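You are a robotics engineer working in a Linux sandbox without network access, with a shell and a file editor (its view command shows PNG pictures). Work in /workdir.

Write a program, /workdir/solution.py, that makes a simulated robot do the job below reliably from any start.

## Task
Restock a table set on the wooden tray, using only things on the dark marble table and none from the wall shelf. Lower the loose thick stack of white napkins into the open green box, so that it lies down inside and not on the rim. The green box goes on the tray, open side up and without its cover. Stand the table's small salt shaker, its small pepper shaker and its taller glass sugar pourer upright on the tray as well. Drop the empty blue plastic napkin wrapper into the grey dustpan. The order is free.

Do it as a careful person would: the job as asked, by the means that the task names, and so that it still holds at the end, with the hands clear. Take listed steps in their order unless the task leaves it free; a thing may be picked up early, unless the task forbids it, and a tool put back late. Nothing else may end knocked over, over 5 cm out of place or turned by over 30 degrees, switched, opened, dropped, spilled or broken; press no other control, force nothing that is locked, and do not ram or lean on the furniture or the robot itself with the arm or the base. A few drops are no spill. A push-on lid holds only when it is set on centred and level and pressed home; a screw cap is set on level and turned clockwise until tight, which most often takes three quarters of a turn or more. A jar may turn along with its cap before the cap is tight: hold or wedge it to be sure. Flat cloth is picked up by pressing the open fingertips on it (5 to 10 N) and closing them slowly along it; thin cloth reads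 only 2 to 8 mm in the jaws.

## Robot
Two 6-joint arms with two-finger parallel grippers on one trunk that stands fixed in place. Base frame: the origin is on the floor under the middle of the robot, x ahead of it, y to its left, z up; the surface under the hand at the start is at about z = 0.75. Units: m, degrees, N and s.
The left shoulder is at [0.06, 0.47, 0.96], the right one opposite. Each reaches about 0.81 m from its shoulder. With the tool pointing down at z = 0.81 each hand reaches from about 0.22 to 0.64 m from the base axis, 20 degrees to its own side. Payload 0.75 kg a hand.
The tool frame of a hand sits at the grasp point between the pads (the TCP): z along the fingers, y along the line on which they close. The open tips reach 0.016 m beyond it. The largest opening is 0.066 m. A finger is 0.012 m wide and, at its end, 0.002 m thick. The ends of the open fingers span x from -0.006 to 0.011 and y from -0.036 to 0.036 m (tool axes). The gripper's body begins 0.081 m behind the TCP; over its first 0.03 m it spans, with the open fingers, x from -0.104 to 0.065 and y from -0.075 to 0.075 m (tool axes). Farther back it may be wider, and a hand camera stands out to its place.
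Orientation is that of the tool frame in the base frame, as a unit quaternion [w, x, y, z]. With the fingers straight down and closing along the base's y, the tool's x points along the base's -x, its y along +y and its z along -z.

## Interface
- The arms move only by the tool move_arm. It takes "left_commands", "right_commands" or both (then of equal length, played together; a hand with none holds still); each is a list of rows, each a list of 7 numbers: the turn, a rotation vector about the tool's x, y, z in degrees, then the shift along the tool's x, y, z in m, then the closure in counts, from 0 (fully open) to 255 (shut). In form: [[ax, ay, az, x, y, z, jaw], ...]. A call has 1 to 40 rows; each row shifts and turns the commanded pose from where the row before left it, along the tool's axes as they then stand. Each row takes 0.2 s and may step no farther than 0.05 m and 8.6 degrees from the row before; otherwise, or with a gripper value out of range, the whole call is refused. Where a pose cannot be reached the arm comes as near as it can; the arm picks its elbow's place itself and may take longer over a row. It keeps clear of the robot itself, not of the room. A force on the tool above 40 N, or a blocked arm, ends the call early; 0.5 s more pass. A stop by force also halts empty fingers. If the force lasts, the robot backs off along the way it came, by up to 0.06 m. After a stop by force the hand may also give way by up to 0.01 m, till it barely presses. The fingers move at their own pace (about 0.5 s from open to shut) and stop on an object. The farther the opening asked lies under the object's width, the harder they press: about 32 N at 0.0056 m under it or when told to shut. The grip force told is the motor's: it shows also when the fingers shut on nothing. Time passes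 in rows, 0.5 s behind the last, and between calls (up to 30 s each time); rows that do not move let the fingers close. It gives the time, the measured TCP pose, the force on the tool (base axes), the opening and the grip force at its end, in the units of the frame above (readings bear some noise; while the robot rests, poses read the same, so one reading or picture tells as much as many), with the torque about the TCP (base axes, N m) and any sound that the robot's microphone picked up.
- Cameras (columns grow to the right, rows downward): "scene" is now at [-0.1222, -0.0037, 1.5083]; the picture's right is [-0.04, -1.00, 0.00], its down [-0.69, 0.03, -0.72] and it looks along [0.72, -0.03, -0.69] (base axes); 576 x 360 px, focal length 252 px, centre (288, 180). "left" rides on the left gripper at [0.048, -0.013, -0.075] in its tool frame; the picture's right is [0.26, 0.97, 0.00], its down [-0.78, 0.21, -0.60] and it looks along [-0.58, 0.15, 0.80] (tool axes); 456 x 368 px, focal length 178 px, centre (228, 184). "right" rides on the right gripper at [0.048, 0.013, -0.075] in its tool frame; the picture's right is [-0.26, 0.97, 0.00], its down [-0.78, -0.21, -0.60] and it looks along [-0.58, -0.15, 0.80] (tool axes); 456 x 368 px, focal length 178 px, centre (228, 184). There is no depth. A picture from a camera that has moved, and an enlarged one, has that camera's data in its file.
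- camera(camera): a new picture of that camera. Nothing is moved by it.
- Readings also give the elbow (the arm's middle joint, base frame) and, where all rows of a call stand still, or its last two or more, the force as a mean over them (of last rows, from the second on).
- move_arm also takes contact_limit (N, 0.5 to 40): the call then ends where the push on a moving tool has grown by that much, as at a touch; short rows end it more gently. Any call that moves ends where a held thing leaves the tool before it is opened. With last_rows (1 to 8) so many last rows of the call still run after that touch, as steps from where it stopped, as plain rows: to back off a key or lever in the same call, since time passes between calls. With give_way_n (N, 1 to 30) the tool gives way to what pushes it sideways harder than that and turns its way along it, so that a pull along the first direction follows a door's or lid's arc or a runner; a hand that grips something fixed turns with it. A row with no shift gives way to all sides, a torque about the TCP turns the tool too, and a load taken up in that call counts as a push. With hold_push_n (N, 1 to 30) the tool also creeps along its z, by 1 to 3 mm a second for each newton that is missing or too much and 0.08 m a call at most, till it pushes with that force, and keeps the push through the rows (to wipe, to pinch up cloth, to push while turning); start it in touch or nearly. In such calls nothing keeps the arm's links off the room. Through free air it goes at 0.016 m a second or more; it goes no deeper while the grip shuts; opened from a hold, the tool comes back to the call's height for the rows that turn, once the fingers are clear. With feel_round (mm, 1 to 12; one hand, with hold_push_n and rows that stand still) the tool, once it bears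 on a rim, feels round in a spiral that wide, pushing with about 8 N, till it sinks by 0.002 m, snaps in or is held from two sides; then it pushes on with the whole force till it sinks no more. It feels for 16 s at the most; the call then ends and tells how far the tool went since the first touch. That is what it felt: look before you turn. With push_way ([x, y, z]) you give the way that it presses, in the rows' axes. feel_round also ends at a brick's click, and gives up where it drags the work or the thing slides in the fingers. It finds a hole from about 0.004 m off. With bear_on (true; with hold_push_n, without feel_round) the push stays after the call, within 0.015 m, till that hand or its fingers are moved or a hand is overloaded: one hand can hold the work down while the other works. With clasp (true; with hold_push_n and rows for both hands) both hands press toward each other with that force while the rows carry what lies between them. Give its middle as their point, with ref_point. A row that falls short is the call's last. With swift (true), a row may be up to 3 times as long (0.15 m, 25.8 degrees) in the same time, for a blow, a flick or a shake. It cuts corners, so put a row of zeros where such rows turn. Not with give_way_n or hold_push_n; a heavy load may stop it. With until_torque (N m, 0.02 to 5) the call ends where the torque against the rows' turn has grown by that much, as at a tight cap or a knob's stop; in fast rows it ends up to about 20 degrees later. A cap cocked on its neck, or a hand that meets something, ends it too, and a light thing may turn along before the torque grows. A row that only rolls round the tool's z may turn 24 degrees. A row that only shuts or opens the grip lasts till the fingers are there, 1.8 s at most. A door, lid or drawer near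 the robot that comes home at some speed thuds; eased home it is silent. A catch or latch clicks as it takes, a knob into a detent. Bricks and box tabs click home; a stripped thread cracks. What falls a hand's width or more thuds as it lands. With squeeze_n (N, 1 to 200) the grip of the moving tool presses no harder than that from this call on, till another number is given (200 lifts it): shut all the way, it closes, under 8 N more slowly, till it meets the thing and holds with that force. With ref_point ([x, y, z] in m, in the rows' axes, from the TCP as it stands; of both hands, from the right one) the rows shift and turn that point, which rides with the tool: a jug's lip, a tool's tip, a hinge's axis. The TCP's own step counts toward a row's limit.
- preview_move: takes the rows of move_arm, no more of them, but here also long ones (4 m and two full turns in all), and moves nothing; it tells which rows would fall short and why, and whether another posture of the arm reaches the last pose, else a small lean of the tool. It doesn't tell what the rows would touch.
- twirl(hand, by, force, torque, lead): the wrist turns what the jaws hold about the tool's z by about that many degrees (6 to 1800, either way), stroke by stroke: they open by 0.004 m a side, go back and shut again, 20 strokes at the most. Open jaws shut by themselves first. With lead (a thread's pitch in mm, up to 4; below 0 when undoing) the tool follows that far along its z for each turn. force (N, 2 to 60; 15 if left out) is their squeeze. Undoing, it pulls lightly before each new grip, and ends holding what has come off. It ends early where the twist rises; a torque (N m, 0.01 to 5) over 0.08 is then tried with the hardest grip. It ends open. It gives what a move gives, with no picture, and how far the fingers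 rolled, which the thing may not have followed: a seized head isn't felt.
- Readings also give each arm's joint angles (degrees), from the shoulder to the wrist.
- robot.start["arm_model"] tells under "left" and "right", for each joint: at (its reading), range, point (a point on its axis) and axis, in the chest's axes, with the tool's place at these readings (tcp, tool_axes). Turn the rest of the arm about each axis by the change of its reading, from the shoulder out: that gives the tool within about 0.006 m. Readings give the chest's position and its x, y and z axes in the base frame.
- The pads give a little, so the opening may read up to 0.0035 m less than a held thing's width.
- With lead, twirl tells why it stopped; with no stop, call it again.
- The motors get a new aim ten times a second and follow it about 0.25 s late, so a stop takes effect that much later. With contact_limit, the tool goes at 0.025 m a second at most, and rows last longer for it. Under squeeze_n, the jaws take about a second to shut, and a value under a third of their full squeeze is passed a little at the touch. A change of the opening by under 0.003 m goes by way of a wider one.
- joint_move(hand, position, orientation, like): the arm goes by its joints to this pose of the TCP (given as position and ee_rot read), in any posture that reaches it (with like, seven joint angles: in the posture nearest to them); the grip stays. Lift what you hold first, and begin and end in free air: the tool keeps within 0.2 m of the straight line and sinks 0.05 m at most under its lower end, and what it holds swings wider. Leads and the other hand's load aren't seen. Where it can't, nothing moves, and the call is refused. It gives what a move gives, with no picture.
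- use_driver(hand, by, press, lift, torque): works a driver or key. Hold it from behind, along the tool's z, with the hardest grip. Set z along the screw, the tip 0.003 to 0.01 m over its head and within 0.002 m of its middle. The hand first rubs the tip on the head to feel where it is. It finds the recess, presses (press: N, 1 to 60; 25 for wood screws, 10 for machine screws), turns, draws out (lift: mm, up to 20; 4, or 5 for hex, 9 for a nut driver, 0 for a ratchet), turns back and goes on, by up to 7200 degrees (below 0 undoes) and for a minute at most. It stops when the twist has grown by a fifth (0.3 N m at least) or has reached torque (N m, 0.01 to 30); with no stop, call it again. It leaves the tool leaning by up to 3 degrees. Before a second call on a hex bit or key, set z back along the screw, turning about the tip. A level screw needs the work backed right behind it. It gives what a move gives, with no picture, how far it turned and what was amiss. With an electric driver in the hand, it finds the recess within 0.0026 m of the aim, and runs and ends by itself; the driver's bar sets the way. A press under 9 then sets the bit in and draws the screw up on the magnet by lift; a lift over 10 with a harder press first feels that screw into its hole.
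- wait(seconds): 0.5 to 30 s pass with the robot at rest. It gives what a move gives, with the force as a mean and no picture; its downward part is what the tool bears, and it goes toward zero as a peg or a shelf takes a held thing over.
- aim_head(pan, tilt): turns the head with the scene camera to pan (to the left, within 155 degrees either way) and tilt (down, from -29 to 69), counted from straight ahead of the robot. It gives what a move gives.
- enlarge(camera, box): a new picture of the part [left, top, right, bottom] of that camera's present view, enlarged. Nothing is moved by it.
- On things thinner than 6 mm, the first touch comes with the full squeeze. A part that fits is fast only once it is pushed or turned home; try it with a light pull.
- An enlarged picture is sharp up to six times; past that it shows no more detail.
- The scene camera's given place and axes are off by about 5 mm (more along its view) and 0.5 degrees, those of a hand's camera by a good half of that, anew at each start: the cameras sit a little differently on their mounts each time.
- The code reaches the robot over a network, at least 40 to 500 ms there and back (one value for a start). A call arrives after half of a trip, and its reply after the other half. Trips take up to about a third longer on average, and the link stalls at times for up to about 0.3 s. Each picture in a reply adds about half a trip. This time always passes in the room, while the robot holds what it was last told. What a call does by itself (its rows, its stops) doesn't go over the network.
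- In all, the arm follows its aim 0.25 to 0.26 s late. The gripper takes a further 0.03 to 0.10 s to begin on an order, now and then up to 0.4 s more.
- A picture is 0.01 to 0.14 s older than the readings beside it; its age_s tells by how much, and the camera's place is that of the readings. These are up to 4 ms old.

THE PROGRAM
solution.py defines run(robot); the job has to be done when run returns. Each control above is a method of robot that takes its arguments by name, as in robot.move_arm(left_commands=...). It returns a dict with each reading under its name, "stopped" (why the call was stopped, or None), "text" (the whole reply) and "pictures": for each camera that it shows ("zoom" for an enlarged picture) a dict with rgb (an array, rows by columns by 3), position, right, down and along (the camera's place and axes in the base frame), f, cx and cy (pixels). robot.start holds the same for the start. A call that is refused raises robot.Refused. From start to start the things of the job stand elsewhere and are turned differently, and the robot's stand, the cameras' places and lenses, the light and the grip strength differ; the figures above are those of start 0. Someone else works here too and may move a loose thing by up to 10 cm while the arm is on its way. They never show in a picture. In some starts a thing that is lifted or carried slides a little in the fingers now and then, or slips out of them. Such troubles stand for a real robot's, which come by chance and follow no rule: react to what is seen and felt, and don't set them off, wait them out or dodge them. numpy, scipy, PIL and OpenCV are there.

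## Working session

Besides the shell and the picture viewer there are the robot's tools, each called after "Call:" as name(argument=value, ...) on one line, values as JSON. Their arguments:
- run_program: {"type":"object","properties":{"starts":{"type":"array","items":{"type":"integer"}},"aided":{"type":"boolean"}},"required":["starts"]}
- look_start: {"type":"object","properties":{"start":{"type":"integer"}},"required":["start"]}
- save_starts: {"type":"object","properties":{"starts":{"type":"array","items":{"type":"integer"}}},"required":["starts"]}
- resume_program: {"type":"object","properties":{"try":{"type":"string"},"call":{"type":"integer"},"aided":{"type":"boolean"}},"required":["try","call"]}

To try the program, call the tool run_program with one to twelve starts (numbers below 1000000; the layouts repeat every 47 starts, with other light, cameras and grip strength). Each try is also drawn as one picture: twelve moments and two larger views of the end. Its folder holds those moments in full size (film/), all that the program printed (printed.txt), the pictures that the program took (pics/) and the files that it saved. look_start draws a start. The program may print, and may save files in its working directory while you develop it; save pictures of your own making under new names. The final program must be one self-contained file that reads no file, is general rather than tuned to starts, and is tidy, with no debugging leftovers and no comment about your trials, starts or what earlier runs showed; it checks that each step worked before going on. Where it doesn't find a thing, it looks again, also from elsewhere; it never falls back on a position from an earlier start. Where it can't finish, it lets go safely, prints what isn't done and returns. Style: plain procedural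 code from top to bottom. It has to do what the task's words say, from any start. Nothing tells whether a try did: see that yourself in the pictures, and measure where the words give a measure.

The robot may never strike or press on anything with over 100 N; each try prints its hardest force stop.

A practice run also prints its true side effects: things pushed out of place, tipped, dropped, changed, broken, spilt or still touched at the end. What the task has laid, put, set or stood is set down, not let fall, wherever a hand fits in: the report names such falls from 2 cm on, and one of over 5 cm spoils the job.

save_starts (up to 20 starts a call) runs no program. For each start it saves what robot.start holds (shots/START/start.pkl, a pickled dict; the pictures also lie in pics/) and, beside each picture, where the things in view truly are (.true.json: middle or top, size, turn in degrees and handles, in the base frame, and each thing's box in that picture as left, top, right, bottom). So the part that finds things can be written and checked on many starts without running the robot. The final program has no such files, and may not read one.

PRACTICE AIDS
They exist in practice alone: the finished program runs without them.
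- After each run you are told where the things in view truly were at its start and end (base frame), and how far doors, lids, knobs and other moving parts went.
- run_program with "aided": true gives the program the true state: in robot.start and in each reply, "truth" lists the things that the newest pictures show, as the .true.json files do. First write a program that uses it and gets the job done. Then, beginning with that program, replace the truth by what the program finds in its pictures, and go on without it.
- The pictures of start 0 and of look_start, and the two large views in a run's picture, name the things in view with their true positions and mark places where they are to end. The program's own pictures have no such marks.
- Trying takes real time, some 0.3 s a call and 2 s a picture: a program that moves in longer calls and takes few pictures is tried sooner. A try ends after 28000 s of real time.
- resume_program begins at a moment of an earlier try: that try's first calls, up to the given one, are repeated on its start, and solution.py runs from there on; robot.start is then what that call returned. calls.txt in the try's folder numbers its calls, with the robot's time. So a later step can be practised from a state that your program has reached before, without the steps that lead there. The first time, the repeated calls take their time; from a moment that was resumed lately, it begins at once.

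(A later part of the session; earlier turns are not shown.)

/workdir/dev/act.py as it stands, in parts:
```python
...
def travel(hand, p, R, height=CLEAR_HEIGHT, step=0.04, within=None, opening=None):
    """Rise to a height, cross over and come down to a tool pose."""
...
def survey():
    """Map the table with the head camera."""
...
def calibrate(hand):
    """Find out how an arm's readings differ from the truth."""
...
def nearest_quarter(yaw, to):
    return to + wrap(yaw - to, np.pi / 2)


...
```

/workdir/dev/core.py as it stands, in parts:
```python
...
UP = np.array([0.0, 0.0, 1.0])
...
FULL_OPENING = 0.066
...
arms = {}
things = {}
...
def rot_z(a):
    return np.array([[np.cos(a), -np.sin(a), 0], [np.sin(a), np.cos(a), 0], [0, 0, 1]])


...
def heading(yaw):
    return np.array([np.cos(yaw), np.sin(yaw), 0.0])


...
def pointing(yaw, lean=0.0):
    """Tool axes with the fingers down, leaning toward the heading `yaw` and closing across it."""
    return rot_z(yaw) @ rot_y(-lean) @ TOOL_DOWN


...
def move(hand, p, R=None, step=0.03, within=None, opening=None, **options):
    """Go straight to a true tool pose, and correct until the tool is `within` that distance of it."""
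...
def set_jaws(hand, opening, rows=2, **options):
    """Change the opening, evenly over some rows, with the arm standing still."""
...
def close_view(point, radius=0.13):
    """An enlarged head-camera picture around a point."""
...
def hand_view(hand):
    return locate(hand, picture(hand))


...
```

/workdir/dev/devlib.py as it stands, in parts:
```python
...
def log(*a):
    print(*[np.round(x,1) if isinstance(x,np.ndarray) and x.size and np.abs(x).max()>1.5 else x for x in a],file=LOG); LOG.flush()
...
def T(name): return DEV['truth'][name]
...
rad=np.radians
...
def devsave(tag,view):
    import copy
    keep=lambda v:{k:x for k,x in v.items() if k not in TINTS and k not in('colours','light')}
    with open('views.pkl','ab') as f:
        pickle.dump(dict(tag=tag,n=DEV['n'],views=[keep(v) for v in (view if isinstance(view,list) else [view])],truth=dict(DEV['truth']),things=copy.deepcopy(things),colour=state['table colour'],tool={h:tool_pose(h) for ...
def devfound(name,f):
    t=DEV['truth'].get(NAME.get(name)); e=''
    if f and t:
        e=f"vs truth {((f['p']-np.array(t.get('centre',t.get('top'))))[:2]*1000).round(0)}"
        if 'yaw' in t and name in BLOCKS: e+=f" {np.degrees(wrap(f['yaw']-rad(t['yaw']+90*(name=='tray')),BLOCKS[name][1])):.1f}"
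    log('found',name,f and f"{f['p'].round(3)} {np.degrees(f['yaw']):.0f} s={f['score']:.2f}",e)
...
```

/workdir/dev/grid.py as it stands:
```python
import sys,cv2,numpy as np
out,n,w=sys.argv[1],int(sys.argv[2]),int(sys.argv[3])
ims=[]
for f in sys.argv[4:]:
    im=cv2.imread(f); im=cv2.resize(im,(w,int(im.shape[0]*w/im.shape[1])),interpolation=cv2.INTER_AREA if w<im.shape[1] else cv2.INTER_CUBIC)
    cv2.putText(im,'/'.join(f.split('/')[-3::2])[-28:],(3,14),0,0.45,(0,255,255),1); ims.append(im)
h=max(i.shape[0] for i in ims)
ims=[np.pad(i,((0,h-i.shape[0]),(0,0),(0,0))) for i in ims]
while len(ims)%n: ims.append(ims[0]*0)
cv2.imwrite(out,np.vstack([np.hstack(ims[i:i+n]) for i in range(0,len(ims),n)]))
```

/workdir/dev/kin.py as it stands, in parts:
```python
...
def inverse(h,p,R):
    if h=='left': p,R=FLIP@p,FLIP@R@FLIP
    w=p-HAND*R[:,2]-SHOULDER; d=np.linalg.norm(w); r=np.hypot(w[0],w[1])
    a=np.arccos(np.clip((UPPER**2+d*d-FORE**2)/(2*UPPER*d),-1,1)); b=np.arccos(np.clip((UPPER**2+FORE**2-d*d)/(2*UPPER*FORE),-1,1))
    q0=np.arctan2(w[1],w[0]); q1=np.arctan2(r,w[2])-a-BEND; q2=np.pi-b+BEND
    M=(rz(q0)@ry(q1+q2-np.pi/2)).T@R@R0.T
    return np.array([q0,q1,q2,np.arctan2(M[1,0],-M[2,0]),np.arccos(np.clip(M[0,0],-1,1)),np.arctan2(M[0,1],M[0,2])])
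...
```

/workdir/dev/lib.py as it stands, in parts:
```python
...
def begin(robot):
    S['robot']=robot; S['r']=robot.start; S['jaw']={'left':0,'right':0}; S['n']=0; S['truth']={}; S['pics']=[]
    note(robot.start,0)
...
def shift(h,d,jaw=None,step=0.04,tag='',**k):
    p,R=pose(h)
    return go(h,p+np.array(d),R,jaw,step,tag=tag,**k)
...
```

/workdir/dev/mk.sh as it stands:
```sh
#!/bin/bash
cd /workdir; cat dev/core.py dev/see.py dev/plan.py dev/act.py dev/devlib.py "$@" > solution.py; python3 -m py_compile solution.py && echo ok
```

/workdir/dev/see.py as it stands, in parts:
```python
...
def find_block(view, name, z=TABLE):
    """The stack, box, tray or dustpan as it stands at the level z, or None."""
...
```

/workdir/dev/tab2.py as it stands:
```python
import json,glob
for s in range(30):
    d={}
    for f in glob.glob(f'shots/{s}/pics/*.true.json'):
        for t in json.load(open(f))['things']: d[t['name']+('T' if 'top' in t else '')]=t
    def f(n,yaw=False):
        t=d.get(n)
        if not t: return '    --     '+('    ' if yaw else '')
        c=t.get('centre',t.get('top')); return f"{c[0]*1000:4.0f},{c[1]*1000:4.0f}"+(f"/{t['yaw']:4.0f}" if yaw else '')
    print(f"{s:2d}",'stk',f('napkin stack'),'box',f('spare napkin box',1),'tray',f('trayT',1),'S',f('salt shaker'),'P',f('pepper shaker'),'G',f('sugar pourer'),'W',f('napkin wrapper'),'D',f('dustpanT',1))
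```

View /workdir/dev/g.png

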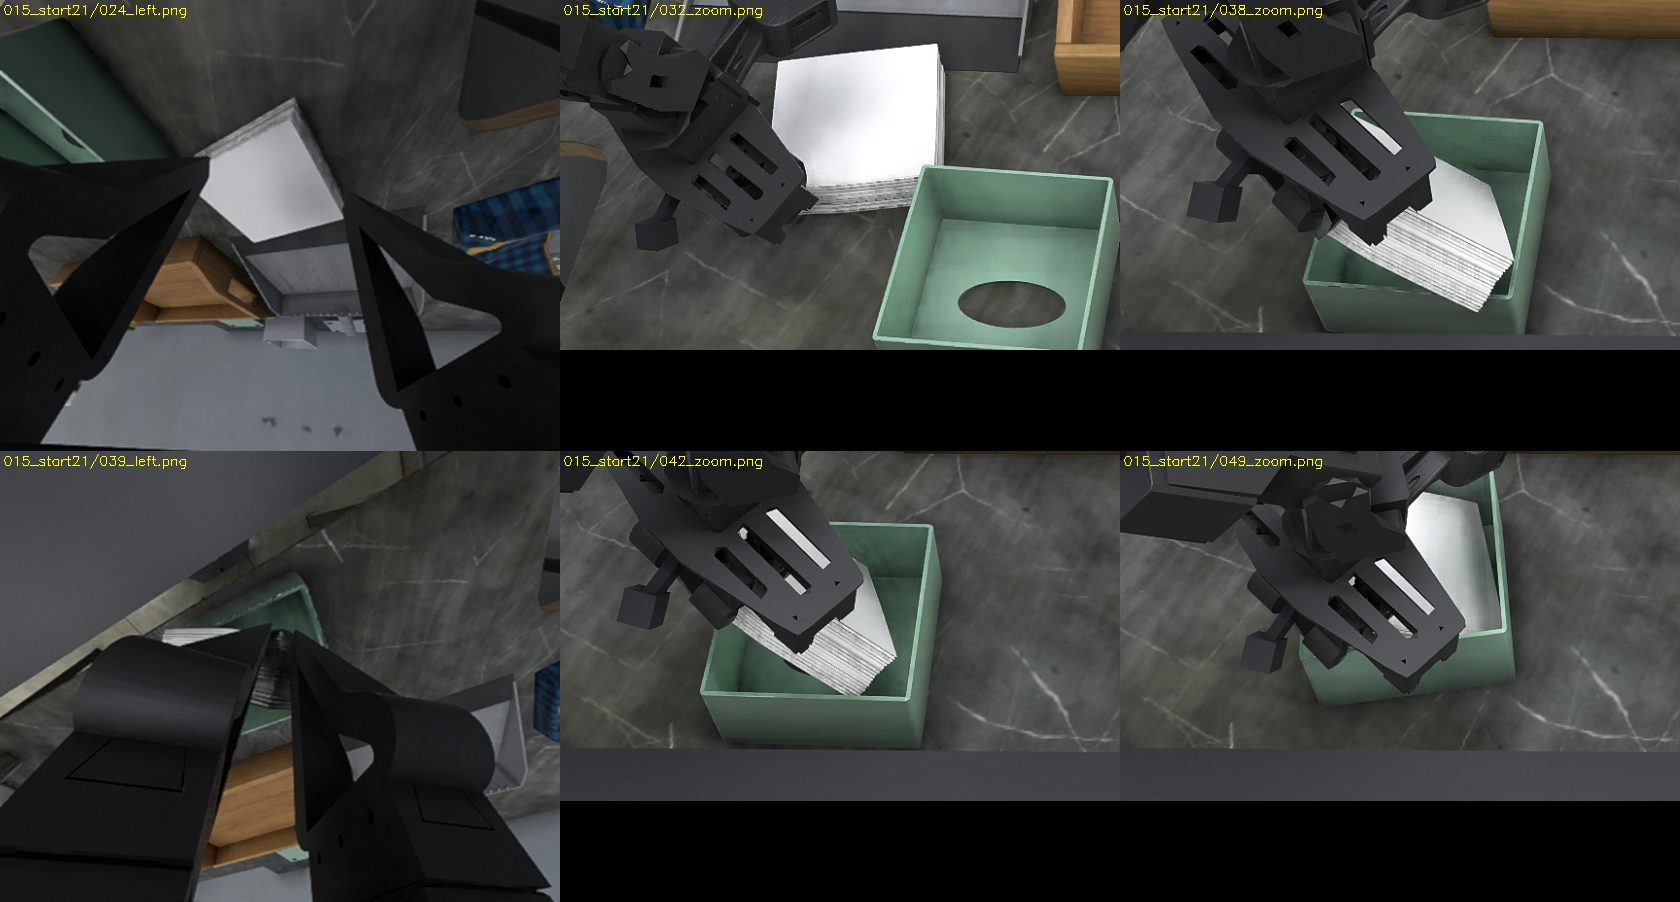

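```bash
cd /workdir; cat shots/3/pics/000_scene.true.json | head -c 1500; echo; ls -la shots/3/pics; python3 - <<'E'
import pickle
d=pickle.load(open('/workdir/runs/011_start3/survey.pkl','rb'))
t=d['truth']
for k,v in (t.items() if isinstance(t,dict) else enumerate(t)): print(k,{a:b for a,b in v.items() if a not in('box',)})
E
```

```text
{"time_s": 0.0, "things": [{"name": "napkin stack", "centre": [0.32, 0.23, 0.767], "corners": [[0.377, 0.185, 0.783], [0.365, 0.287, 0.772], [0.263, 0.275, 0.763], [0.274, 0.172, 0.784]], "top_z": 0.784, "box": [201, 151, 235, 185]}, {"name": "spare napkin box", "top": [0.264, 0.037, 0.753], "size": [0.111, 0.111], "yaw": 6.0}, {"name": "spare napkin box", "centre": [0.264, 0.037, 0.78], "size": [0.116, 0.116, 0.06], "yaw": 6.0, "tilt": 0, "foot_top_z": [0.75, 0.81], "box": [254, 158, 293, 196]}, {"name": "tray", "top": [0.51, -0.09, 0.759], "size": [0.328, 0.228], "yaw": -90.0}, {"name": "salt shaker", "centre": [0.287, -0.087, 0.794], "size": [0.042, 0.042, 0.088], "yaw": -157.0, "tilt": 0, "foot_top_z": [0.75, 0.838], "box": [303, 160, 317, 181]}, {"name": "pepper shaker", "centre": [0.292, -0.194, 0.794], "size": [0.042, 0.042, 0.088], "yaw": -121.0, "tilt": 0, "foot_top_z": [0.75, 0.838], "box": [334, 158, 349, 178]}, {"name": "sugar pourer", "centre": [0.207, -0.329, 0.817], "size": [0.068, 0.068, 0.135], "yaw": 84.0, "tilt": 0, "foot_top_z": [0.75, 0.885], "box": [373, 169, 407, 193]}, {"name": "napkin wrapper", "centre": [0.483, 0.471, 0.763], "corners": [[0.555, 0.404, 0.75], [0.572, 0.562, 0.754], [0.376, 0.55, 0.756], [0.424, 0.389, 0.757]], "top_z": 0.792, "box": [131, 116, 182, 158]}, {"name": "dustpan", "top": [0.55, 0.24, 0.755], "size": [0.143, 0.202], "yaw": 0.0}, {"name": "standing paper napkin", "centre": [0.549, -0.44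, 0.84], "corners": [[0.555, -0.482, 0.
total 712
drwxr-xr-x 2 agent agent   4096 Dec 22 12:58 .
drwxr-xr-x 3 agent agent   4096 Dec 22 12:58 ..
-rw-r--r-- 1 agent agent    197 Jan  1  1970 000_left.json
-rw-r--r-- 1 agent agent 205670 Jan  1  1970 000_left.png
-rw-r--r-- 1 agent agent   2218 Jan  1  1970 000_left.true.json
-rw-r--r-- 1 agent agent    199 Jan  1  1970 000_right.json
-rw-r--r-- 1 agent agent 207467 Jan  1  1970 000_right.png
-rw-r--r-- 1 agent agent   2308 Jan  1  1970 000_right.true.json
-rw-r--r-- 1 agent agent    199 Jan  1  1970 000_scene.json
-rw-r--r-- 1 agent agent 277083 Jan  1  1970 000_scene.png
-rw-r--r-- 1 agent agent   2452 Jan  1  1970 000_scene.true.json
napkin stack {'name': 'napkin stack', 'centre': [0.32, 0.23, 0.767], 'corners': [[0.377, 0.185, 0.783], [0.365, 0.287, 0.772], [0.263, 0.275, 0.763], [0.274, 0.172, 0.784]], 'top_z': 0.784}
spare napkin box_top {'name': 'spare napkin box', 'top': [0.264, 0.037, 0.753], 'size': [0.111, 0.111], 'yaw': 6.0}
spare napkin box {'name': 'spare napkin box', 'centre': [0.264, 0.037, 0.78], 'size': [0.116, 0.116, 0.06], 'yaw': 6.0, 'tilt': 0, 'foot_top_z': [0.75, 0.81]}
tray_top {'name': 'tray', 'top': [0.51, -0.09, 0.759], 'size': [0.328, 0.228], 'yaw': -90.0}
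salt shaker {'name': 'salt shaker', 'centre': [0.287, -0.087, 0.794], 'size': [0.042, 0.042, 0.088], 'yaw': -157.0, 'tilt': 0, 'foot_top_z': [0.75, 0.838]}
pepper shaker {'name': 'pepper shaker', 'centre': [0.292, -0.194, 0.794], 'size': [0.042, 0.042, 0.088], 'yaw': -121.0, 'tilt': 0, 'foot_top_z': [0.75, 0.838]}
sugar pourer {'name': 'sugar pourer', 'centre': [0.207, -0.329, 0.817], 'size': [0.068, 0.068, 0.135], 'yaw': 84.0, 'tilt': 0, 'foot_top_z': [0.75, 0.885]}
napkin wrapper {'name': 'napkin wrapper', 'centre': [0.483, 0.471, 0.763], 'corners': [[0.555, 0.404, 0.75], [0.572, 0.562, 0.754], [0.376, 0.55, 0.756], [0.424, 0.389, 0.757]], 'top_z': 0.792}
dustpan_top {'name': 'dustpan', 'top': [0.55, 0.24, 0.755], 'size': [0.143, 0.202], 'yaw': 0.0}
standing paper napkin {'name': 'standing paper napkin', 'centre': [0.549, -0.44, 0.84], 'corners': [[0.555, -0.482, 0.888], [0.542, -0.398, 0.888], [0.542, -0.398, 0.888], [0.555, -0.482, 0.888]], 'top_z': 0.891, 'own_corners': [[0.548, -0.408, 0.79], [0.553, -0.472, 0.79], [0.555, -0.482, 0.888], [0.542, -0.398, 0.888]], 'lies_open': 0.08}
full napkin box {'name': 'full napkin box', 'centre': [0.55, -0.44, 0.785], 'size': [0.116, 0.116, 0.06], 'yaw': -82.0, 'tilt': 180, 'foot_top_z': [0.755, 0.815]}
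full napkin box base {'name': 'full napkin box base', 'centre': [0.55, -0.44, 0.757], 'size': [0.119, 0.119, 0.014], 'yaw': -82.0, 'tilt': 180, 'foot_top_z': [0.75, 0.764]}
open paper napkin {'name': 'open paper napkin', 'centre': [0.54, -0.68, 0.751], 'corners': [[0.652, -0.583, 0.75], [0.443, -0.568, 0.75], [0.428, -0.777, 0.75], [0.637, -0.792, 0.75]], 'top_z': 0.753, 'own_corners': [[0.443, -0.568, 0.75], [0.428, -0.777, 0.75], [0.637, -0.792, 0.75], [0.652, -0.583, 0.75]], 'lies_open': 1.0}
```

```bash
cd /workdir
sed -i "s#glob.glob(f'shots#glob.glob(f'/workdir/shots#" dev/tab2.py
cat > dev/exp12.py <<'E'
def st(tag,at=None):
    close_view(things['stack']['p']+UP*.03 if at is None else at,.13); s=T('napkin stack')
    log('>>',tag,'c',(np.array(s['centre'])*1000).round(),'top',s['top_z'],'open',arms['left']['opening'],'grip',arms['left']['grip'],'F',arms['left']['force'].round())
def refind():
    travel('left',np.array([.3,.42,.98]),pointing(0),opening=FULL_OPENING)
    f=find_block(close_view(things['stack']['p'],.2),'stack'); devfound('stack',f)
    if f: things['stack']=f
    return f
def tipat(tip,R,y=0): return tip-R@[0.004,y,0.016]
def pivot_test(yaw,lean=rad(35)):
    h='left'; s=things['stack']; yaw=nearest_quarter(s['yaw'],yaw); d=heading(yaw); R=pointing(yaw,lean)
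    face=s['p']-d*.0515
    travel(h,tipat(face-d*.025+UP*.06,R),R,opening=FULL_OPENING); hand_view(h)
    move(h,tipat(face-d*.025+UP*.014,R),R,step=.01,within=.002)
    move(h,tipat(face+d*.002+UP*.014,R),R,step=.004); st('touch')
    for a,z in((.012,.024),(.022,.036),(.036,.052)):
        move(h,tipat(face+d*a+UP*z,R),R,step=.003); st(f'pivot {a} {z}')
    shift(h,-d*.04,step=.01); st('off')
def scoop_test(yaw,lean,push=.008):
    h='left'; s=things['stack']; yaw=nearest_quarter(s['yaw'],yaw); d=heading(yaw)
    sgn=min((1,-1),key=lambda k:np.abs(inverse(h,s['p'],pointing(yaw,lean)@rot_z(k*np.pi/2))[[3,5]]).sum())
    R=pointing(yaw,lean)@rot_z(sgn*np.pi/2); low=-np.sign(R[2,1]); face=s['p']-d*.0515
    log('>> scoop',np.degrees([yaw,lean]),sgn,np.degrees(inverse(h,face,R)).round())
    P=lambda tip,o:tipat(tip,R,low*(o/2+.002))
    travel(h,P(face-d*.03+UP*.06,.066),R,opening=FULL_OPENING); hand_view(h)
    move(h,P(face-d*.02+UP*.008,.066),R,step=.01,within=.002)
    move(h,P(face-d*.02-UP*.004,.066),R,step=.003)
    move(h,P(face+d*push-UP*.004,.066),R,step=.004); st('pushed')
    for o in np.arange(.056,.005,-.01):
        move(h,P(face+d*push-UP*.004,max(o,.028)),R,step=.003,opening=o); st(f'close {o:.3f}')
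    set_jaws(h,0,2); st('shut')
    shift(h,UP*.03,step=.006); st('lift'); shift(h,UP*.04,step=.006); st('lift2'); devsave('lift',hand_view(h))
    shift(h,-UP*.06,step=.008); set_jaws(h,.066,4); shift(h,-R[:,2]*.05,step=.01); st('left')
def run(robot):
    begin(robot); survey(); calibrate('left')
    pivot_test(rad(-90))
    if refind(): scoop_test(rad(-90),rad(58))
    if refind(): scoop_test(rad(-90),rad(42))
E
dev/mk.sh dev/exp12.py; python3 dev/tab2.py
```

```text
ok
 0 stk  420, 230 box  347, -19/ -45 tray  618,-134/  90 S  397,-159 P  290,-282 G  457,-476 W  583, 471 D  650, 240/   0
 1 stk  420, 230 box  305,  80/ 111 tray  628, -83/ -99 S  327,-101 P  387,-238 G  466,-389 W  583, 471 D  680, 265/   0
 2 stk  370, 230 box  328,  -5/  75 tray  567,-103/  93 S  360,-243 P  281,-133 G  320,-332 W  533, 471 D  600, 240/   0
 3 stk  320, 230 box  264,  37/   6 tray  510, -90/ -90 S  287, -87 P  292,-194 G  207,-329 W  483, 471 D  550, 240/   0
 4 stk  420, 230 box  319,  69/ 117 tray  612,-156/  94 S  273,-155 P  331,-260 G  369,-347 W  583, 471 D  650, 240/   0
 5 stk  370, 280 box  344,  45/ 104 tray  560, -91/  89 S  346,-127 P  237,-110 G  317,-329 W  533, 521 D  639, 307/  -1
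 6 stk  320, 230 box  249,  17/ -90 tray  547,-142/  86 S  302,-149 P  225,-347 G  365,-461 W  483, 471 D  550, 240/   0
 7 stk  370, 230 box  296,  44/  88 tray  560, -90/ -90 S  306,-110 P  311,-193 G  444,-406 W  533, 471 D  600, 240/   0
 8 stk  420, 230 box  355,  96/  15 tray  610, -90/ -90 S  376, -74 P  332,-179 G  327,-374 W  583, 471 D  650, 240/   0
 9 stk  420, 230 box  328,  48/ 122 tray  610, -90/ -90 S  361,-134 P  310,-214 G  397,-409 W  583, 471 D  650, 240/   0
10 stk  420, 230 box  341,  89/  61 tray  617,-141/  84 S  331, -39 P  285,-291 G  373,-299 W  583, 471 D  650, 240/   0
11 stk  420, 230 box  352,  18/  54 tray  632,-106/ 100 S  280,-117 P  367,-169 G  326,-279 W  583, 471 D  650, 240/   0
12 stk  320, 230 box  255, 103/ 176 tray  510, -90/ -90 S  300, -94 P  364,-346 G  263,-399 W  483, 471 D  550, 240/   0
13 stk  420, 230 box  338,  81/ -35 tray  582, -96/ -88 S  287, -98 P  381,-242 G  413,-444 W  583, 471 D  650, 240/   0
14 stk  370, 230 box  275,  -6/ -72 tray  600,-163/ -91 S  377,-143 P  243,-297 G  326,-387 W  533, 471 D  600, 240/   0
15 stk  420, 230 box  311,   1/  83 tray  610, -90/ -90 S  363,-133 P  379,-323 G  460,-430 W  583, 471 D  609, 244/-174
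16 stk  320, 230 box  248, -20/ -88 tray  506, -53/   5 S  229,-182 P  221,-268 G  215,-357 W  483, 471 D  550, 240/   0
17 stk  320, 280 box  282, 133/ 126 tray  510, -40/ -90 S  273,  -4 P  275,-184 G  373,-361 W  483, 521 D  585, 287/   1
18 stk  420, 230 box  322, -87/ -10 tray  638,-133/ -98 S  345,-220 P  403,-290 G  326,-333 W  583, 471 D  650, 240/   0
19 stk  420, 230 box  370, -20/ -27 tray  636, -95/  88 S  285,-168 P  444,-370 G  360,-374 W  583, 471 D  632, 256/  -3
20 stk  420, 230 box  348, -16/  70 tray  610, -90/ -90 S  293,-182 P  438,-141 G  302,-317 W  583, 471 D  650, 240/   0
21 stk  370, 280 box  272, 153/  86 tray  560, -40/ -90 S  266, -59 P  244,-270 G  286,-365 W  533, 521 D  589, 287/ 177
22 stk  370, 230 box  267,  87/  77 tray  560, -90/ -90 S  249,-191 P  322,-227 G  301,-309 W  533, 471 D  600, 240/   0
23 stk  370, 230 box  295,  92/ -98 tray  576,-102/  90 S  279, -94 P  236,-196 G  361,-421 W  533, 471 D  600, 240/   0
24 stk  370, 230 box  306, 104/ -94 tray  536, -96/ -94 S  320,  -9 P  335,-261 G  339,-375 W  533, 471 D  600, 240/   0
25 stk  320, 230 box  252,  54/ 104 tray  532,-109/  85 S  245, -88 P  214,-201 G  415,-423 W  483, 471 D  508, 254/-177
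26 stk  370, 230 box  274,  97/  71 tray  544, -86/ -95 S  298,-110 P  336,-241 G  438,-341 W  533, 471 D  600, 240/   0
27 stk  420, 230 box  339,  97/  -1 tray  643, -93/  94 S  298, -94 P  314,-265 G  428,-298 W  583, 471 D  650, 240/   0
28 stk  370, 230 box  263,  39/ -93 tray  560, -90/ -90 S  373, -83 P  321,-236 G  406,-437 W  533, 471 D  623, 258/  -2
29 stk  320, 230 box  251,  32/-167 tray  510, -90/ -90 S  306,-214 P  229,-265 G  274,-404 W  483, 471 D  550, 240/   0
```

Call:
run_program(starts=[5], aided=true)

```text
start 5: the program ran to its end; ended at 155 s after 94 calls; force stops 6, the hardest at 50 N; side effects: none; picture: runs/016_start5/film.png
truly, at the start (base frame, m): napkin stack middle [0.37, 0.28, 0.767]; spare napkin box top [0.344, 0.045, 0.753], turned 104.0 degrees; spare napkin box middle [0.344, 0.045, 0.78], turned 104.0 degrees; tray top [0.56, -0.091, 0.759], turned 89.0 degrees; salt shaker middle [0.346, -0.127, 0.794], turned -37.0 degrees; pepper shaker middle [0.237, -0.11, 0.794], turned 165.0 degrees; sugar pourer middle [0.317, -0.329, 0.817], turned 70.0 degrees; napkin wrapper middle [0.533, 0.521, 0.763]; dustpan top [0.639, 0.307, 0.755], turned -1.0 degrees; dustpan middle [0.601, 0.308, 0.782], turned -1.0 degrees; wooden tray middle [0.56, -0.091, 0.781], turned 89.0 degrees
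truly, at the end (base frame, m): napkin stack middle [0.369, 0.236, 0.767]; spare napkin box top [0.344, 0.045, 0.753], turned 104.0 degrees; spare napkin box middle [0.344, 0.045, 0.78], turned 104.0 degrees; tray top [0.56, -0.091, 0.759], turned 89.0 degrees; salt shaker middle [0.346, -0.127, 0.794], turned -37.0 degrees; pepper shaker middle [0.237, -0.11, 0.794], turned 165.0 degrees; sugar pourer middle [0.317, -0.329, 0.817], turned 70.0 degrees; napkin wrapper middle [0.533, 0.521, 0.763]; dustpan top [0.639, 0.307, 0.755], turned -1.0 degrees; dustpan middle [0.601, 0.308, 0.782], turned -1.0 degrees
```

```bash
cd /workdir; tail -n +22 runs/016_start5/log.txt | grep ">>\|STOP\|found" | cut -c1-170; ls runs/016_start5/pics/*.png | xargs -n1 basename | tr '\n' ' '
```

```text
>> touch c [371. 272. 767.] top 0.784 open 0.0662 grip 0.1 F [-10.   3.   6.]
>> pivot 0.012 0.024 c [370. 263. 767.] top 0.784 open 0.0662 grip 0.0 F [  0.   2. -11.]
>> pivot 0.022 0.036 c [371. 257. 767.] top 0.784 open 0.0662 grip 0.1 F [ -2.   1. -12.]
>> pivot 0.036 0.052 c [371. 257. 767.] top 0.784 open 0.0662 grip 0.0 F [ -3.   1. -12.]
>> off c [371. 257. 767.] top 0.784 open 0.0662 grip 0.1 F [ 13.  -2. -11.]
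found stack [0.369 0.266 0.75 ] 7 s=1.00 vs truth [-2.  9.]
>> scoop [-82.9  58. ] -1 [ -3.  40. 132.  89.  58. -80.]
[39] t=67.5 l p=[0.37   0.3289 0.7887] err=[ 2.3 23.7  4.5] rot=1.3 F=[ 1. -1. -0.] open=0.0646 grip=0.1 STOP stopped in row 5 (left hand): the force on the tool passed i
>> pushed c [371. 257. 767.] top 0.784 open 0.0646 grip 0.1 F [ 1. -1. -0.]
>> close 0.056 c [372. 253. 767.] top 0.784 open 0.0539 grip 0.0 F [-12.  16.  24.]
>> close 0.046 c [371. 246. 767.] top 0.784 open 0.044 grip 0.0 F [-12.  15.  28.]
>> close 0.036 c [370. 243. 767.] top 0.784 open 0.0351 grip 0.1 F [-10.   7.  32.]
[47] t=77.1 l p=[0.3684 0.3097 0.7769] err=[ 1.9 -5.5  8.9] rot=0.8 F=[ 4.  1. -1.] open=0.0283 grip=9.5 STOP stopped in row 3 (left hand): the force on the tool passed i
>> close 0.026 c [370. 244. 768.] top 0.789 open 0.0283 grip 9.5 F [ 4.  1. -1.]
>> close 0.016 c [371. 245. 771.] top 0.797 open 0.0222 grip 21.8 F [-4. -3. 27.]
>> close 0.006 c [371. 245. 771.] top 0.797 open 0.0222 grip 21.7 F [ 1. -8. 37.]
>> shut c [371. 245. 771.] top 0.797 open 0.0222 grip 21.1 F [ 1. -8. 38.]
>> lift c [363. 253. 773.] top 0.796 open 0.0214 grip 19.5 F [ 11.  -1. -15.]
>> lift2 c [363. 254. 812.] top 0.835 open 0.0214 grip 19.7 F [ 12.  -0. -13.]
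[61] t=101.0 l p=[0.3701 0.3143 0.7821] jaws F=[-12.   3.  30.] open=0.0483 grip=0.1 STOP stopped in row 4 (left hand): the force on the tool passed its limit at 50 N (th
>> left c [372. 250. 767.] top 0.784 open 0.0661 grip 0.0 F [ 11.   0. -14.]
found stack [0.37  0.258 0.75 ] 9 s=1.00 vs truth [-2.  8.]
>> scoop [-81.2  42. ] -1 [  6.  31. 134.  87.  40. -67.]
[70] t=118.1 l p=[0.3691 0.3143 0.787 ] err=[-0.3 27.5  5.7] rot=1.5 F=[ 3. -0.  3.] open=0.0658 grip=0.0 STOP stopped in row 3 (left hand): the force on the tool passed 
>> pushed c [372. 250. 767.] top 0.784 open 0.0658 grip 0.0 F [ 3. -0.  3.]
[72] t=121.3 l p=[0.3729 0.3039 0.7839] err=[ 4.  13.4  5.9] rot=1.7 F=[2. 1. 3.] open=0.0573 grip=0.0 STOP stopped in row 9 (left hand): the force on the tool passed its
>> close 0.056 c [372. 250. 767.] top 0.784 open 0.0573 grip 0.0 F [2. 1. 3.]
>> close 0.046 c [373. 243. 767.] top 0.784 open 0.0456 grip 0.1 F [-17.  14.  25.]
>> close 0.036 c [372. 238. 767.] top 0.785 open 0.0394 grip 12.0 F [-10.   7.  22.]
>> close 0.026 c [372. 239. 768.] top 0.788 open 0.0365 grip 21.2 F [ 9. -5. 32.]
[80] t=131.3 l p=[0.3732 0.2947 0.7789] err=[ 6.  -6.1 10.3] rot=2.2 F=[-2.  0.  6.] open=0.0358 grip=20.4 STOP stopped in row 4 (left hand): the force on the tool passed
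>> close 0.016 c [373. 239. 768.] top 0.788 open 0.0358 grip 20.4 F [-2.  0.  6.]
>> close 0.006 c [372. 240. 769.] top 0.791 open 0.0363 grip 20.6 F [ 2. -7. 18.]
>> shut c [372. 240. 769.] top 0.791 open 0.0363 grip 20.1 F [ 1. -7. 18.]
>> lift c [364. 244. 775.] top 0.793 open 0.0249 grip 21.6 F [  9.  -2. -13.]
>> lift2 c [363. 244. 814.] top 0.832 open 0.0249 grip 21.5 F [  8.  -3. -11.]
>> left c [369. 236. 767.] top 0.784 open 0.0661 grip 0.1 F [ 13.  -2. -12.]
000_left.png 000_right.png 000_scene.png 005_scene.png 006_zoom.png 007_zoom.png 008_zoom.png 009_zoom.png 010_zoom.png 011_zoom.png 014_left.png 016_left.png 019_left.png 022_left.png 029_zoom.png 032_zoom.png 034_zoom.png 037_zoom.png 039_zoom.png 042_zoom.png 044_left.png 049_zoom.png 052_zoom.png 054_zoom.png 056_zoom.png 059_zoom.png 061_zoom.png 063_zoom.png 066_zoom.png 068_zoom.png 071_zoom.png 072_left.png 077_zoom.png 080_zoom.png 082_left.png 087_zoom.png 090_zoom.png 092_zoom.png 094_zoom.png 097_zoom.png 099_zoom.png 101_zoom.png 104_zoom.png 106_zoom.png 108_zoom.png 109_left.png 115_zoom.png 
```

```bash
cd /workdir; python3 dev/grid.py dev/g.png 4 420 runs/016_start5/pics/{049_zoom,056_zoom,061_zoom,068_zoom,071_zoom,072_left,087_zoom,094_zoom,104_zoom,106_zoom,108_zoom,109_left}.png; grep -v ">>" runs/016_start5/log.txt | sed -n '32,75p' | cut -c1-130
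```

```text
locate left surprise [-1.8 -0.   0.8] [ 0.3 -0.   0.3] sd [0.4 0.7 0.6]
[37] t=64.1 l p=[0.3653 0.3324 0.7956] err=[ 1.  -0.5 -0.6] rot=0.4 F=[-10.   1.   9.] open=0.0662 grip=0.1 
[38] t=65.8 l p=[0.3658 0.3335 0.7884] err=[1.5 0.5 4.2] rot=0.5 F=[-16.   4.  22.] open=0.0635 grip=0.0 
[39] t=67.5 l p=[0.37   0.3289 0.7887] err=[ 2.3 23.7  4.5] rot=1.3 F=[ 1. -1. -0.] open=0.0646 grip=0.1 STOP stopped in row 5 (le
[41] t=70.6 l p=[0.3729 0.3154 0.7841] err=[5.5 7.6 4.2] rot=1.4 F=[-12.  16.  24.] open=0.0539 grip=0.0 
[43] t=72.9 l p=[0.3706 0.311  0.7798] err=[3.6 0.6 4.1] rot=0.9 F=[-12.  15.  28.] open=0.044 grip=0.0 
[45] t=75.1 l p=[0.3686 0.3094 0.7759] err=[ 1.8 -3.7  4.5] rot=0.6 F=[-10.   7.  32.] open=0.0351 grip=0.1 
[47] t=77.1 l p=[0.3684 0.3097 0.7769] err=[ 1.9 -5.5  8.9] rot=0.8 F=[ 4.  1. -1.] open=0.0283 grip=9.5 STOP stopped in row 3 (le
[49] t=79.4 l p=[0.3694 0.3109 0.7777] err=[ 2.9 -4.3  9.7] rot=1.4 F=[-4. -3. 27.] open=0.0222 grip=21.8 
[51] t=81.6 l p=[0.3695 0.3111 0.7775] err=[ 3.  -4.1  9.5] rot=1.5 F=[ 1. -8. 37.] open=0.0222 grip=21.7 
[53] t=83.9 l p=[0.3695 0.3111 0.7775] jaws F=[ 1. -8. 38.] open=0.0222 grip=21.1 
[55] t=86.6 l p=[0.3614 0.3181 0.7852] err=[ -8.1   7.  -22.3] rot=3.2 F=[ 11.  -1. -15.] open=0.0214 grip=19.5 
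[57] t=89.4 l p=[0.3616 0.3193 0.8242] err=[ 0.2  1.2 -1. ] rot=0.3 F=[ 12.  -0. -13.] open=0.0214 grip=19.7 
locate left surprise [-15.2   9.    5.5] [-0.3  0.1 -1. ] sd [2.  2.1 2.2]
[60] t=94.0 l p=[0.3681 0.318  0.7783] err=[ 6.5 -1.4 14. ] rot=1.9 F=[-16.   5.  31.] open=0.0213 grip=20.1 
[61] t=101.0 l p=[0.3701 0.3143 0.7821] jaws F=[-12.   3.  30.] open=0.0483 grip=0.1 STOP stopped in row 4 (left hand): the force 
[62] t=103.1 l p=[0.3615 0.3552 0.8113] err=[-3.4 -1.2  2.7] rot=0.9 F=[ 11.   0. -14.] open=0.0661 grip=0.0 
[64] t=107.2 l p=[0.2999 0.4209 0.981 ] err=[-0.1  0.9  1. ] rot=0.8 F=[  1.   0. -10.] open=0.0661 grip=0.1 
found stack [0.37  0.258 0.75 ] 9 s=1.00 vs truth [-2.  8.]
[66] t=111.0 l p=[0.3628 0.3261 0.8434] err=[-0.8  1.7 -1.9] rot=0.5 F=[4. 1. 7.] open=0.0661 grip=0.0 
locate left surprise [-0.   0.4 -0. ] [0.1 0.  0.1] sd [0.4 0.6 0.6]
[68] t=114.9 l p=[0.3652 0.3135 0.7947] err=[ 0.1 -1.1  1.4] rot=0.4 F=[-11.   3.   8.] open=0.0661 grip=0.0 
[69] t=116.8 l p=[0.3679 0.3153 0.7865] err=[2.8 0.8 5.2] rot=0.9 F=[-11.   7.  24.] open=0.0645 grip=0.2 
[70] t=118.1 l p=[0.3691 0.3143 0.787 ] err=[-0.3 27.5  5.7] rot=1.5 F=[ 3. -0.  3.] open=0.0658 grip=0.0 STOP stopped in row 3 (l
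[72] t=121.3 l p=[0.3729 0.3039 0.7839] err=[ 4.  13.4  5.9] rot=1.7 F=[2. 1. 3.] open=0.0573 grip=0.0 STOP stopped in row 9 (left
[74] t=123.7 l p=[0.3734 0.3    0.7799] err=[5.1 5.8 5.3] rot=1.3 F=[-17.  14.  25.] open=0.0456 grip=0.1 
[76] t=126.5 l p=[0.3726 0.2932 0.778 ] err=[ 4.9 -4.7  6.8] rot=1.3 F=[-10.   7.  22.] open=0.0394 grip=12.0 
[78] t=129.0 l p=[0.3726 0.2945 0.777 ] err=[ 5.4 -6.3  8.4] rot=1.8 F=[ 9. -5. 32.] open=0.0365 grip=21.2 
[80] t=131.3 l p=[0.3732 0.2947 0.7789] err=[ 6.  -6.1 10.3] rot=2.2 F=[-2.  0.  6.] open=0.0358 grip=20.4 STOP stopped in row 4 (
[82] t=133.8 l p=[0.372  0.2962 0.7781] err=[ 4.8 -4.5  9.5] rot=1.4 F=[ 2. -7. 18.] open=0.0363 grip=20.6 
[84] t=136.1 l p=[0.3721 0.2964 0.7781] jaws F=[ 1. -7. 18.] open=0.0363 grip=20.1 
[86] t=138.7 l p=[0.3639 0.3023 0.7928] err=[ -8.1   5.9 -15.4] rot=2.5 F=[  9.  -2. -13.] open=0.0249 grip=21.6 
[88] t=141.6 l p=[0.3638 0.3025 0.8324] err=[-0.2  0.1 -0.4] rot=0.4 F=[  8.  -3. -11.] open=0.0249 grip=21.5 
locate left surprise [-0.3  0.7 -1.1] [ 0.  -0.1  0. ] sd [0.8 0.9 1.3]
[91] t=146.2 l p=[0.3677 0.3019 0.7819] err=[ 4.  -0.8  9.7] rot=1.6 F=[-13.   6.  23.] open=0.025 grip=22.7 
[92] t=152.1 l p=[0.3692 0.2958 0.7856] jaws F=[-8.  1. 24.] open=0.062 grip=0.1 
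[93] t=154.2 l p=[0.3586 0.3318 0.8108] err=[ -5.5   2.9 -12. ] rot=1.9 F=[ 13.  -2. -12.] open=0.0661 grip=0.1 
```

View /workdir/dev/g.png

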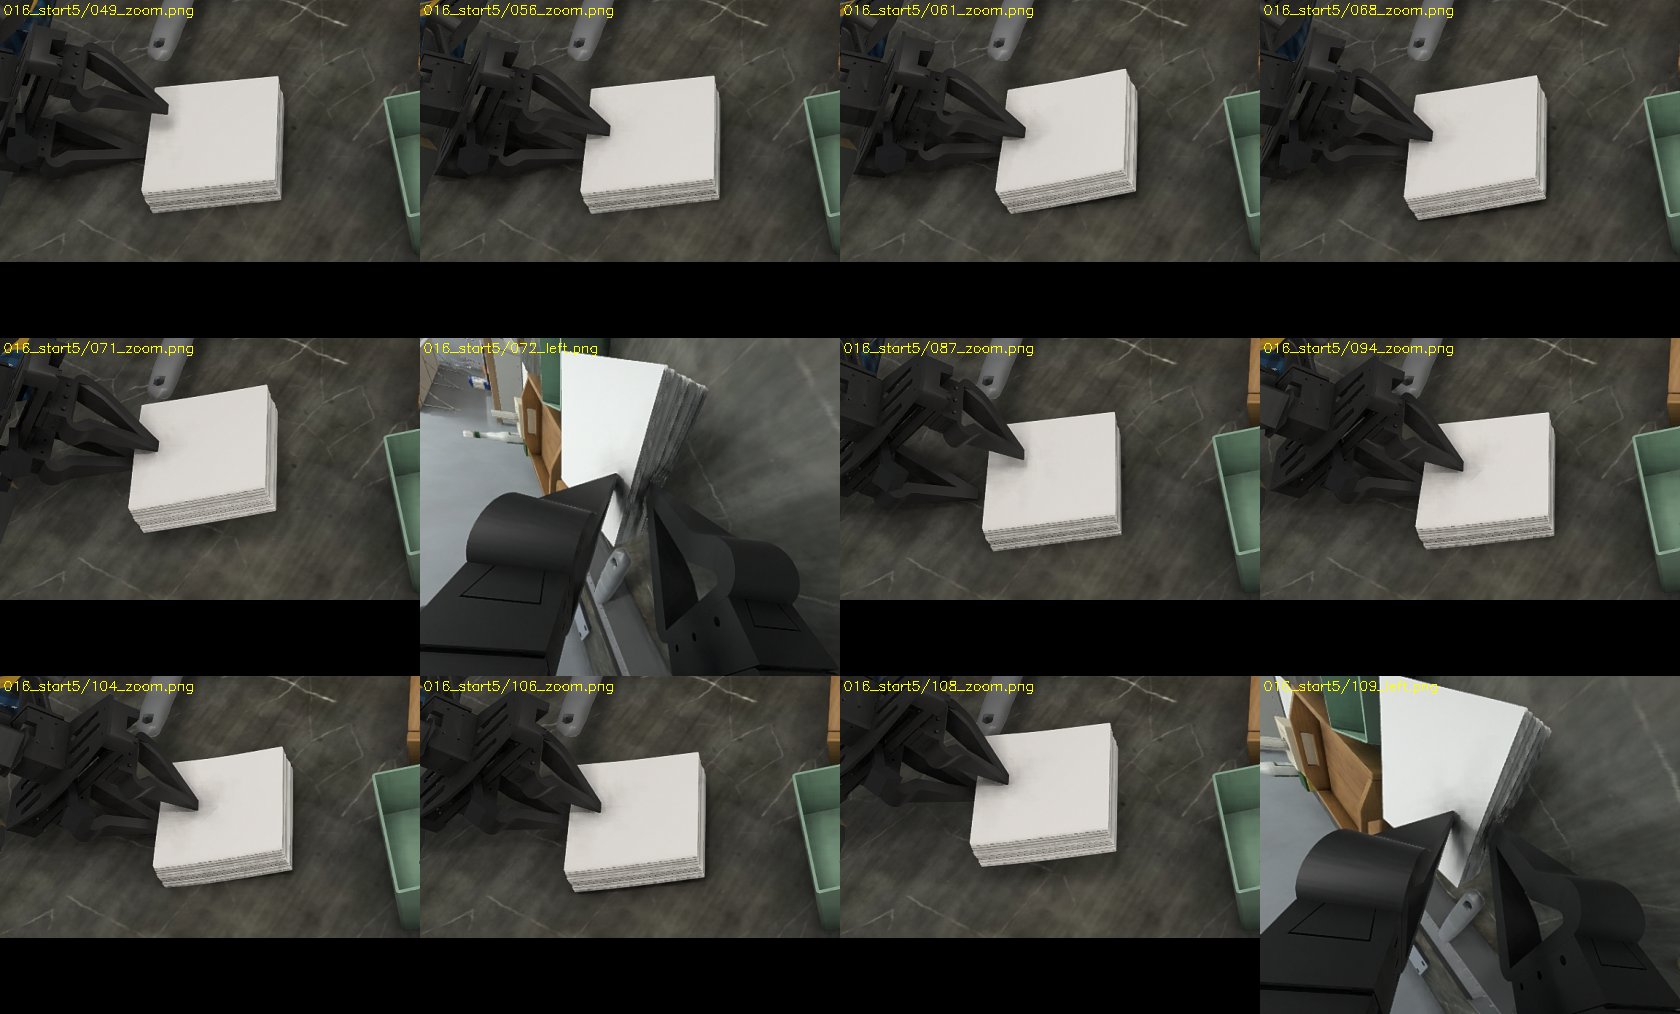

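```bash
cd /workdir
cat dev/exp9.py; grep -i "wrap\|>>" runs/013_start7/log.txt | cut -c1-200 | head -30
```

```text
def rel(tag):
    picture('left'); t=T('napkin stack'); p,R=tool_pose('left'); c=np.array(t['centre'])+DEV['off']
    log('>>',tag,'open',arms['left']['opening'],'c-tcp',(rot_z(-yaw_of(R@TOOL_DOWN))@(c-p)*1000).round(0),'top-cz',round(1000*(t['top_z']-t['centre'][2])))
    return t['top_z']-t['centre'][2]
def stack_try(lean,z,inset):
    h='left'; s=things['stack']; yaw=nearest_quarter(s['yaw']+np.pi/4,rad(-40))
    travel(h,s['p']-heading(yaw)*.05+UP*.13,pointing(yaw),opening=.066); recheck(h,'stack'); s=things['stack']; yaw=nearest_quarter(s['yaw']+np.pi/4,rad(-40))
    DEV['off']=(s['p']-T('napkin stack')['centre'])*[1,1,0]
    log('>> TRY',lean,z,inset); R=pointing(yaw,rad(lean)); p=s['p']-heading(yaw)*(DIAGONAL-inset); p[2]=z; back=heading(yaw)*.008
    move(h,p-back+UP*.04,R,within=.002); move(h,p-back,R,step=.01); move(h,p,R,step=.004); set_jaws(h,0,4,squeeze_n=200); rel('closed')
    q=np.array([.30,.28,p[2]]); move(h,q+UP*.002,R,step=.008); lost=move(h,q+UP*.09,R,step=.012); rel('lifted')
    for k in range(3):
        if lost: break
        lost=move(h,q+UP*.11+[0,-.15,0],R,step=.03) or move(h,q+UP*.11,R,step=.045)
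        if rel('carried')>.05: break
    if not lost:
        move(h,q+UP*.09+heading(yaw)*.05,R,step=.02); move(h,q+UP*.003,R,step=.008)
    set_jaws(h,.066); shift(h,UP*.1)
def wrap_try(yaw,off,tipz,press=None):
    h='left'; w=things['wrapper']; R=pointing(rad(yaw)); 
    travel(h,w['p']+[-.06,0,.2],pointing(0),opening=.066); recheck(h,'wrapper'); w=things['wrapper']
    p=w['p']+[off[0],off[1],0]; p[2]=tipz+.016; log('>> WRAP',yaw,off,tipz,press)
    travel(h,p+UP*.05,R,within=.003); move(h,p,R,step=.008)
    if press:
        note(state['robot'].move_arm(left_commands=[[0,0,0,0,0,0,0]]*4,hold_push_n=press)); devmove(h,None,None,None)
        set_jaws(h,0,10,hold_push_n=press,squeeze_n=200)
    else: set_jaws(h,0,10,squeeze_n=200)
    picture(h); move(h,p+UP*.13,R,step=.015); close_view(p+UP*.08,.15); t=T('napkin wrapper'); log('>> wrapper',t['centre'],t['top_z'],'open',arms[h]['opening'])
    move(h,p+UP*.03,R,step=.015); set_jaws(h,.066); shift(h,UP*.1)
def run(robot):
    begin(robot); survey(); calibrate('left')
    k=int(abs(things['box']['p'][0]-.296)<.01)
    if k: wrap_try(-85,(-.01,-.02),.752); wrap_try(0,(0,-.055),.752); wrap_try(0,(0,0),.753,7)
    else: wrap_try(0,(0,-.055),.752); wrap_try(-85,(0,0),.753,7); wrap_try(-85,(-.01,-.02),.752)
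    for a in((0,.771,.026),(17,.770,.030),(28,.769,.030),(17,.778,.030),(0,.781,.024)): stack_try(*a)
found wrapper [0.516 0.47  0.75 ] 106 s=1.00 vs truth [-17.  -1.]
found wrapper [0.519 0.464 0.75 ] 115 s=1.00 vs truth [-14.  -7.]
>> WRAP -85 (-0.01, -0.02) 0.752 None
>> wrapper [0.523, 0.466, 0.879] 0.917 open 0.0016
found wrapper [0.507 0.46  0.75 ] 123 s=1.00 vs truth [-13.  -3.]
>> WRAP 0 (0, -0.055) 0.752 None
>> wrapper [0.525, 0.439, 0.868] 0.929 open 0.0018
found wrapper [0.523 0.437 0.75 ] 123 s=1.00 vs truth [-3. -1.]
>> WRAP 0 (0, 0) 0.753 7
>> wrapper [0.524, 0.437, 0.887] 0.948 open 0.002
>> TRY 0 0.771 0.026
>> closed open 0.0368 c-tcp [54. -1. -5.] top-cz 18
>> lifted open 0.0335 c-tcp [55. -1. -5.] top-cz 19
>> carried open 0.0334 c-tcp [55. -0. -4.] top-cz 19
>> carried open 0.0002 c-tcp [  28.   -2. -112.] top-cz 17
>> TRY 17 0.77 0.03
>> closed open 0.0389 c-tcp [51. -0. -4.] top-cz 18
>> lifted open 0.0375 c-tcp [53. -0.  1.] top-cz 23
>> carried open 0.0375 c-tcp [53.  0.  1.] top-cz 24
>> carried open 0.0374 c-tcp [53. -1.  1.] top-cz 24
>> carried open 0.0373 c-tcp [53.  1.  1.] top-cz 24
>> TRY 28 0.769 0.03
>> closed open 0.0 c-tcp [50.  2. 29.] top-cz 48
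>> lifted open 0.0 c-tcp [ 37.  -3. -18.] top-cz 48
>> carried open 0.0 c-tcp [ 27.  -4. -82.] top-cz 48
>> carried open 0.0 c-tcp [ 27.  -6. -81.] top-cz 48
>> carried open 0.0 c-tcp [ 27.  -4. -80.] top-cz 48
>> TRY 17 0.778 0.03
>> closed open 0.0 c-tcp [40. -2. 19.] top-cz 48
>> lifted open 0.0 c-tcp [ 28.  -8. -70.] top-cz 48
```

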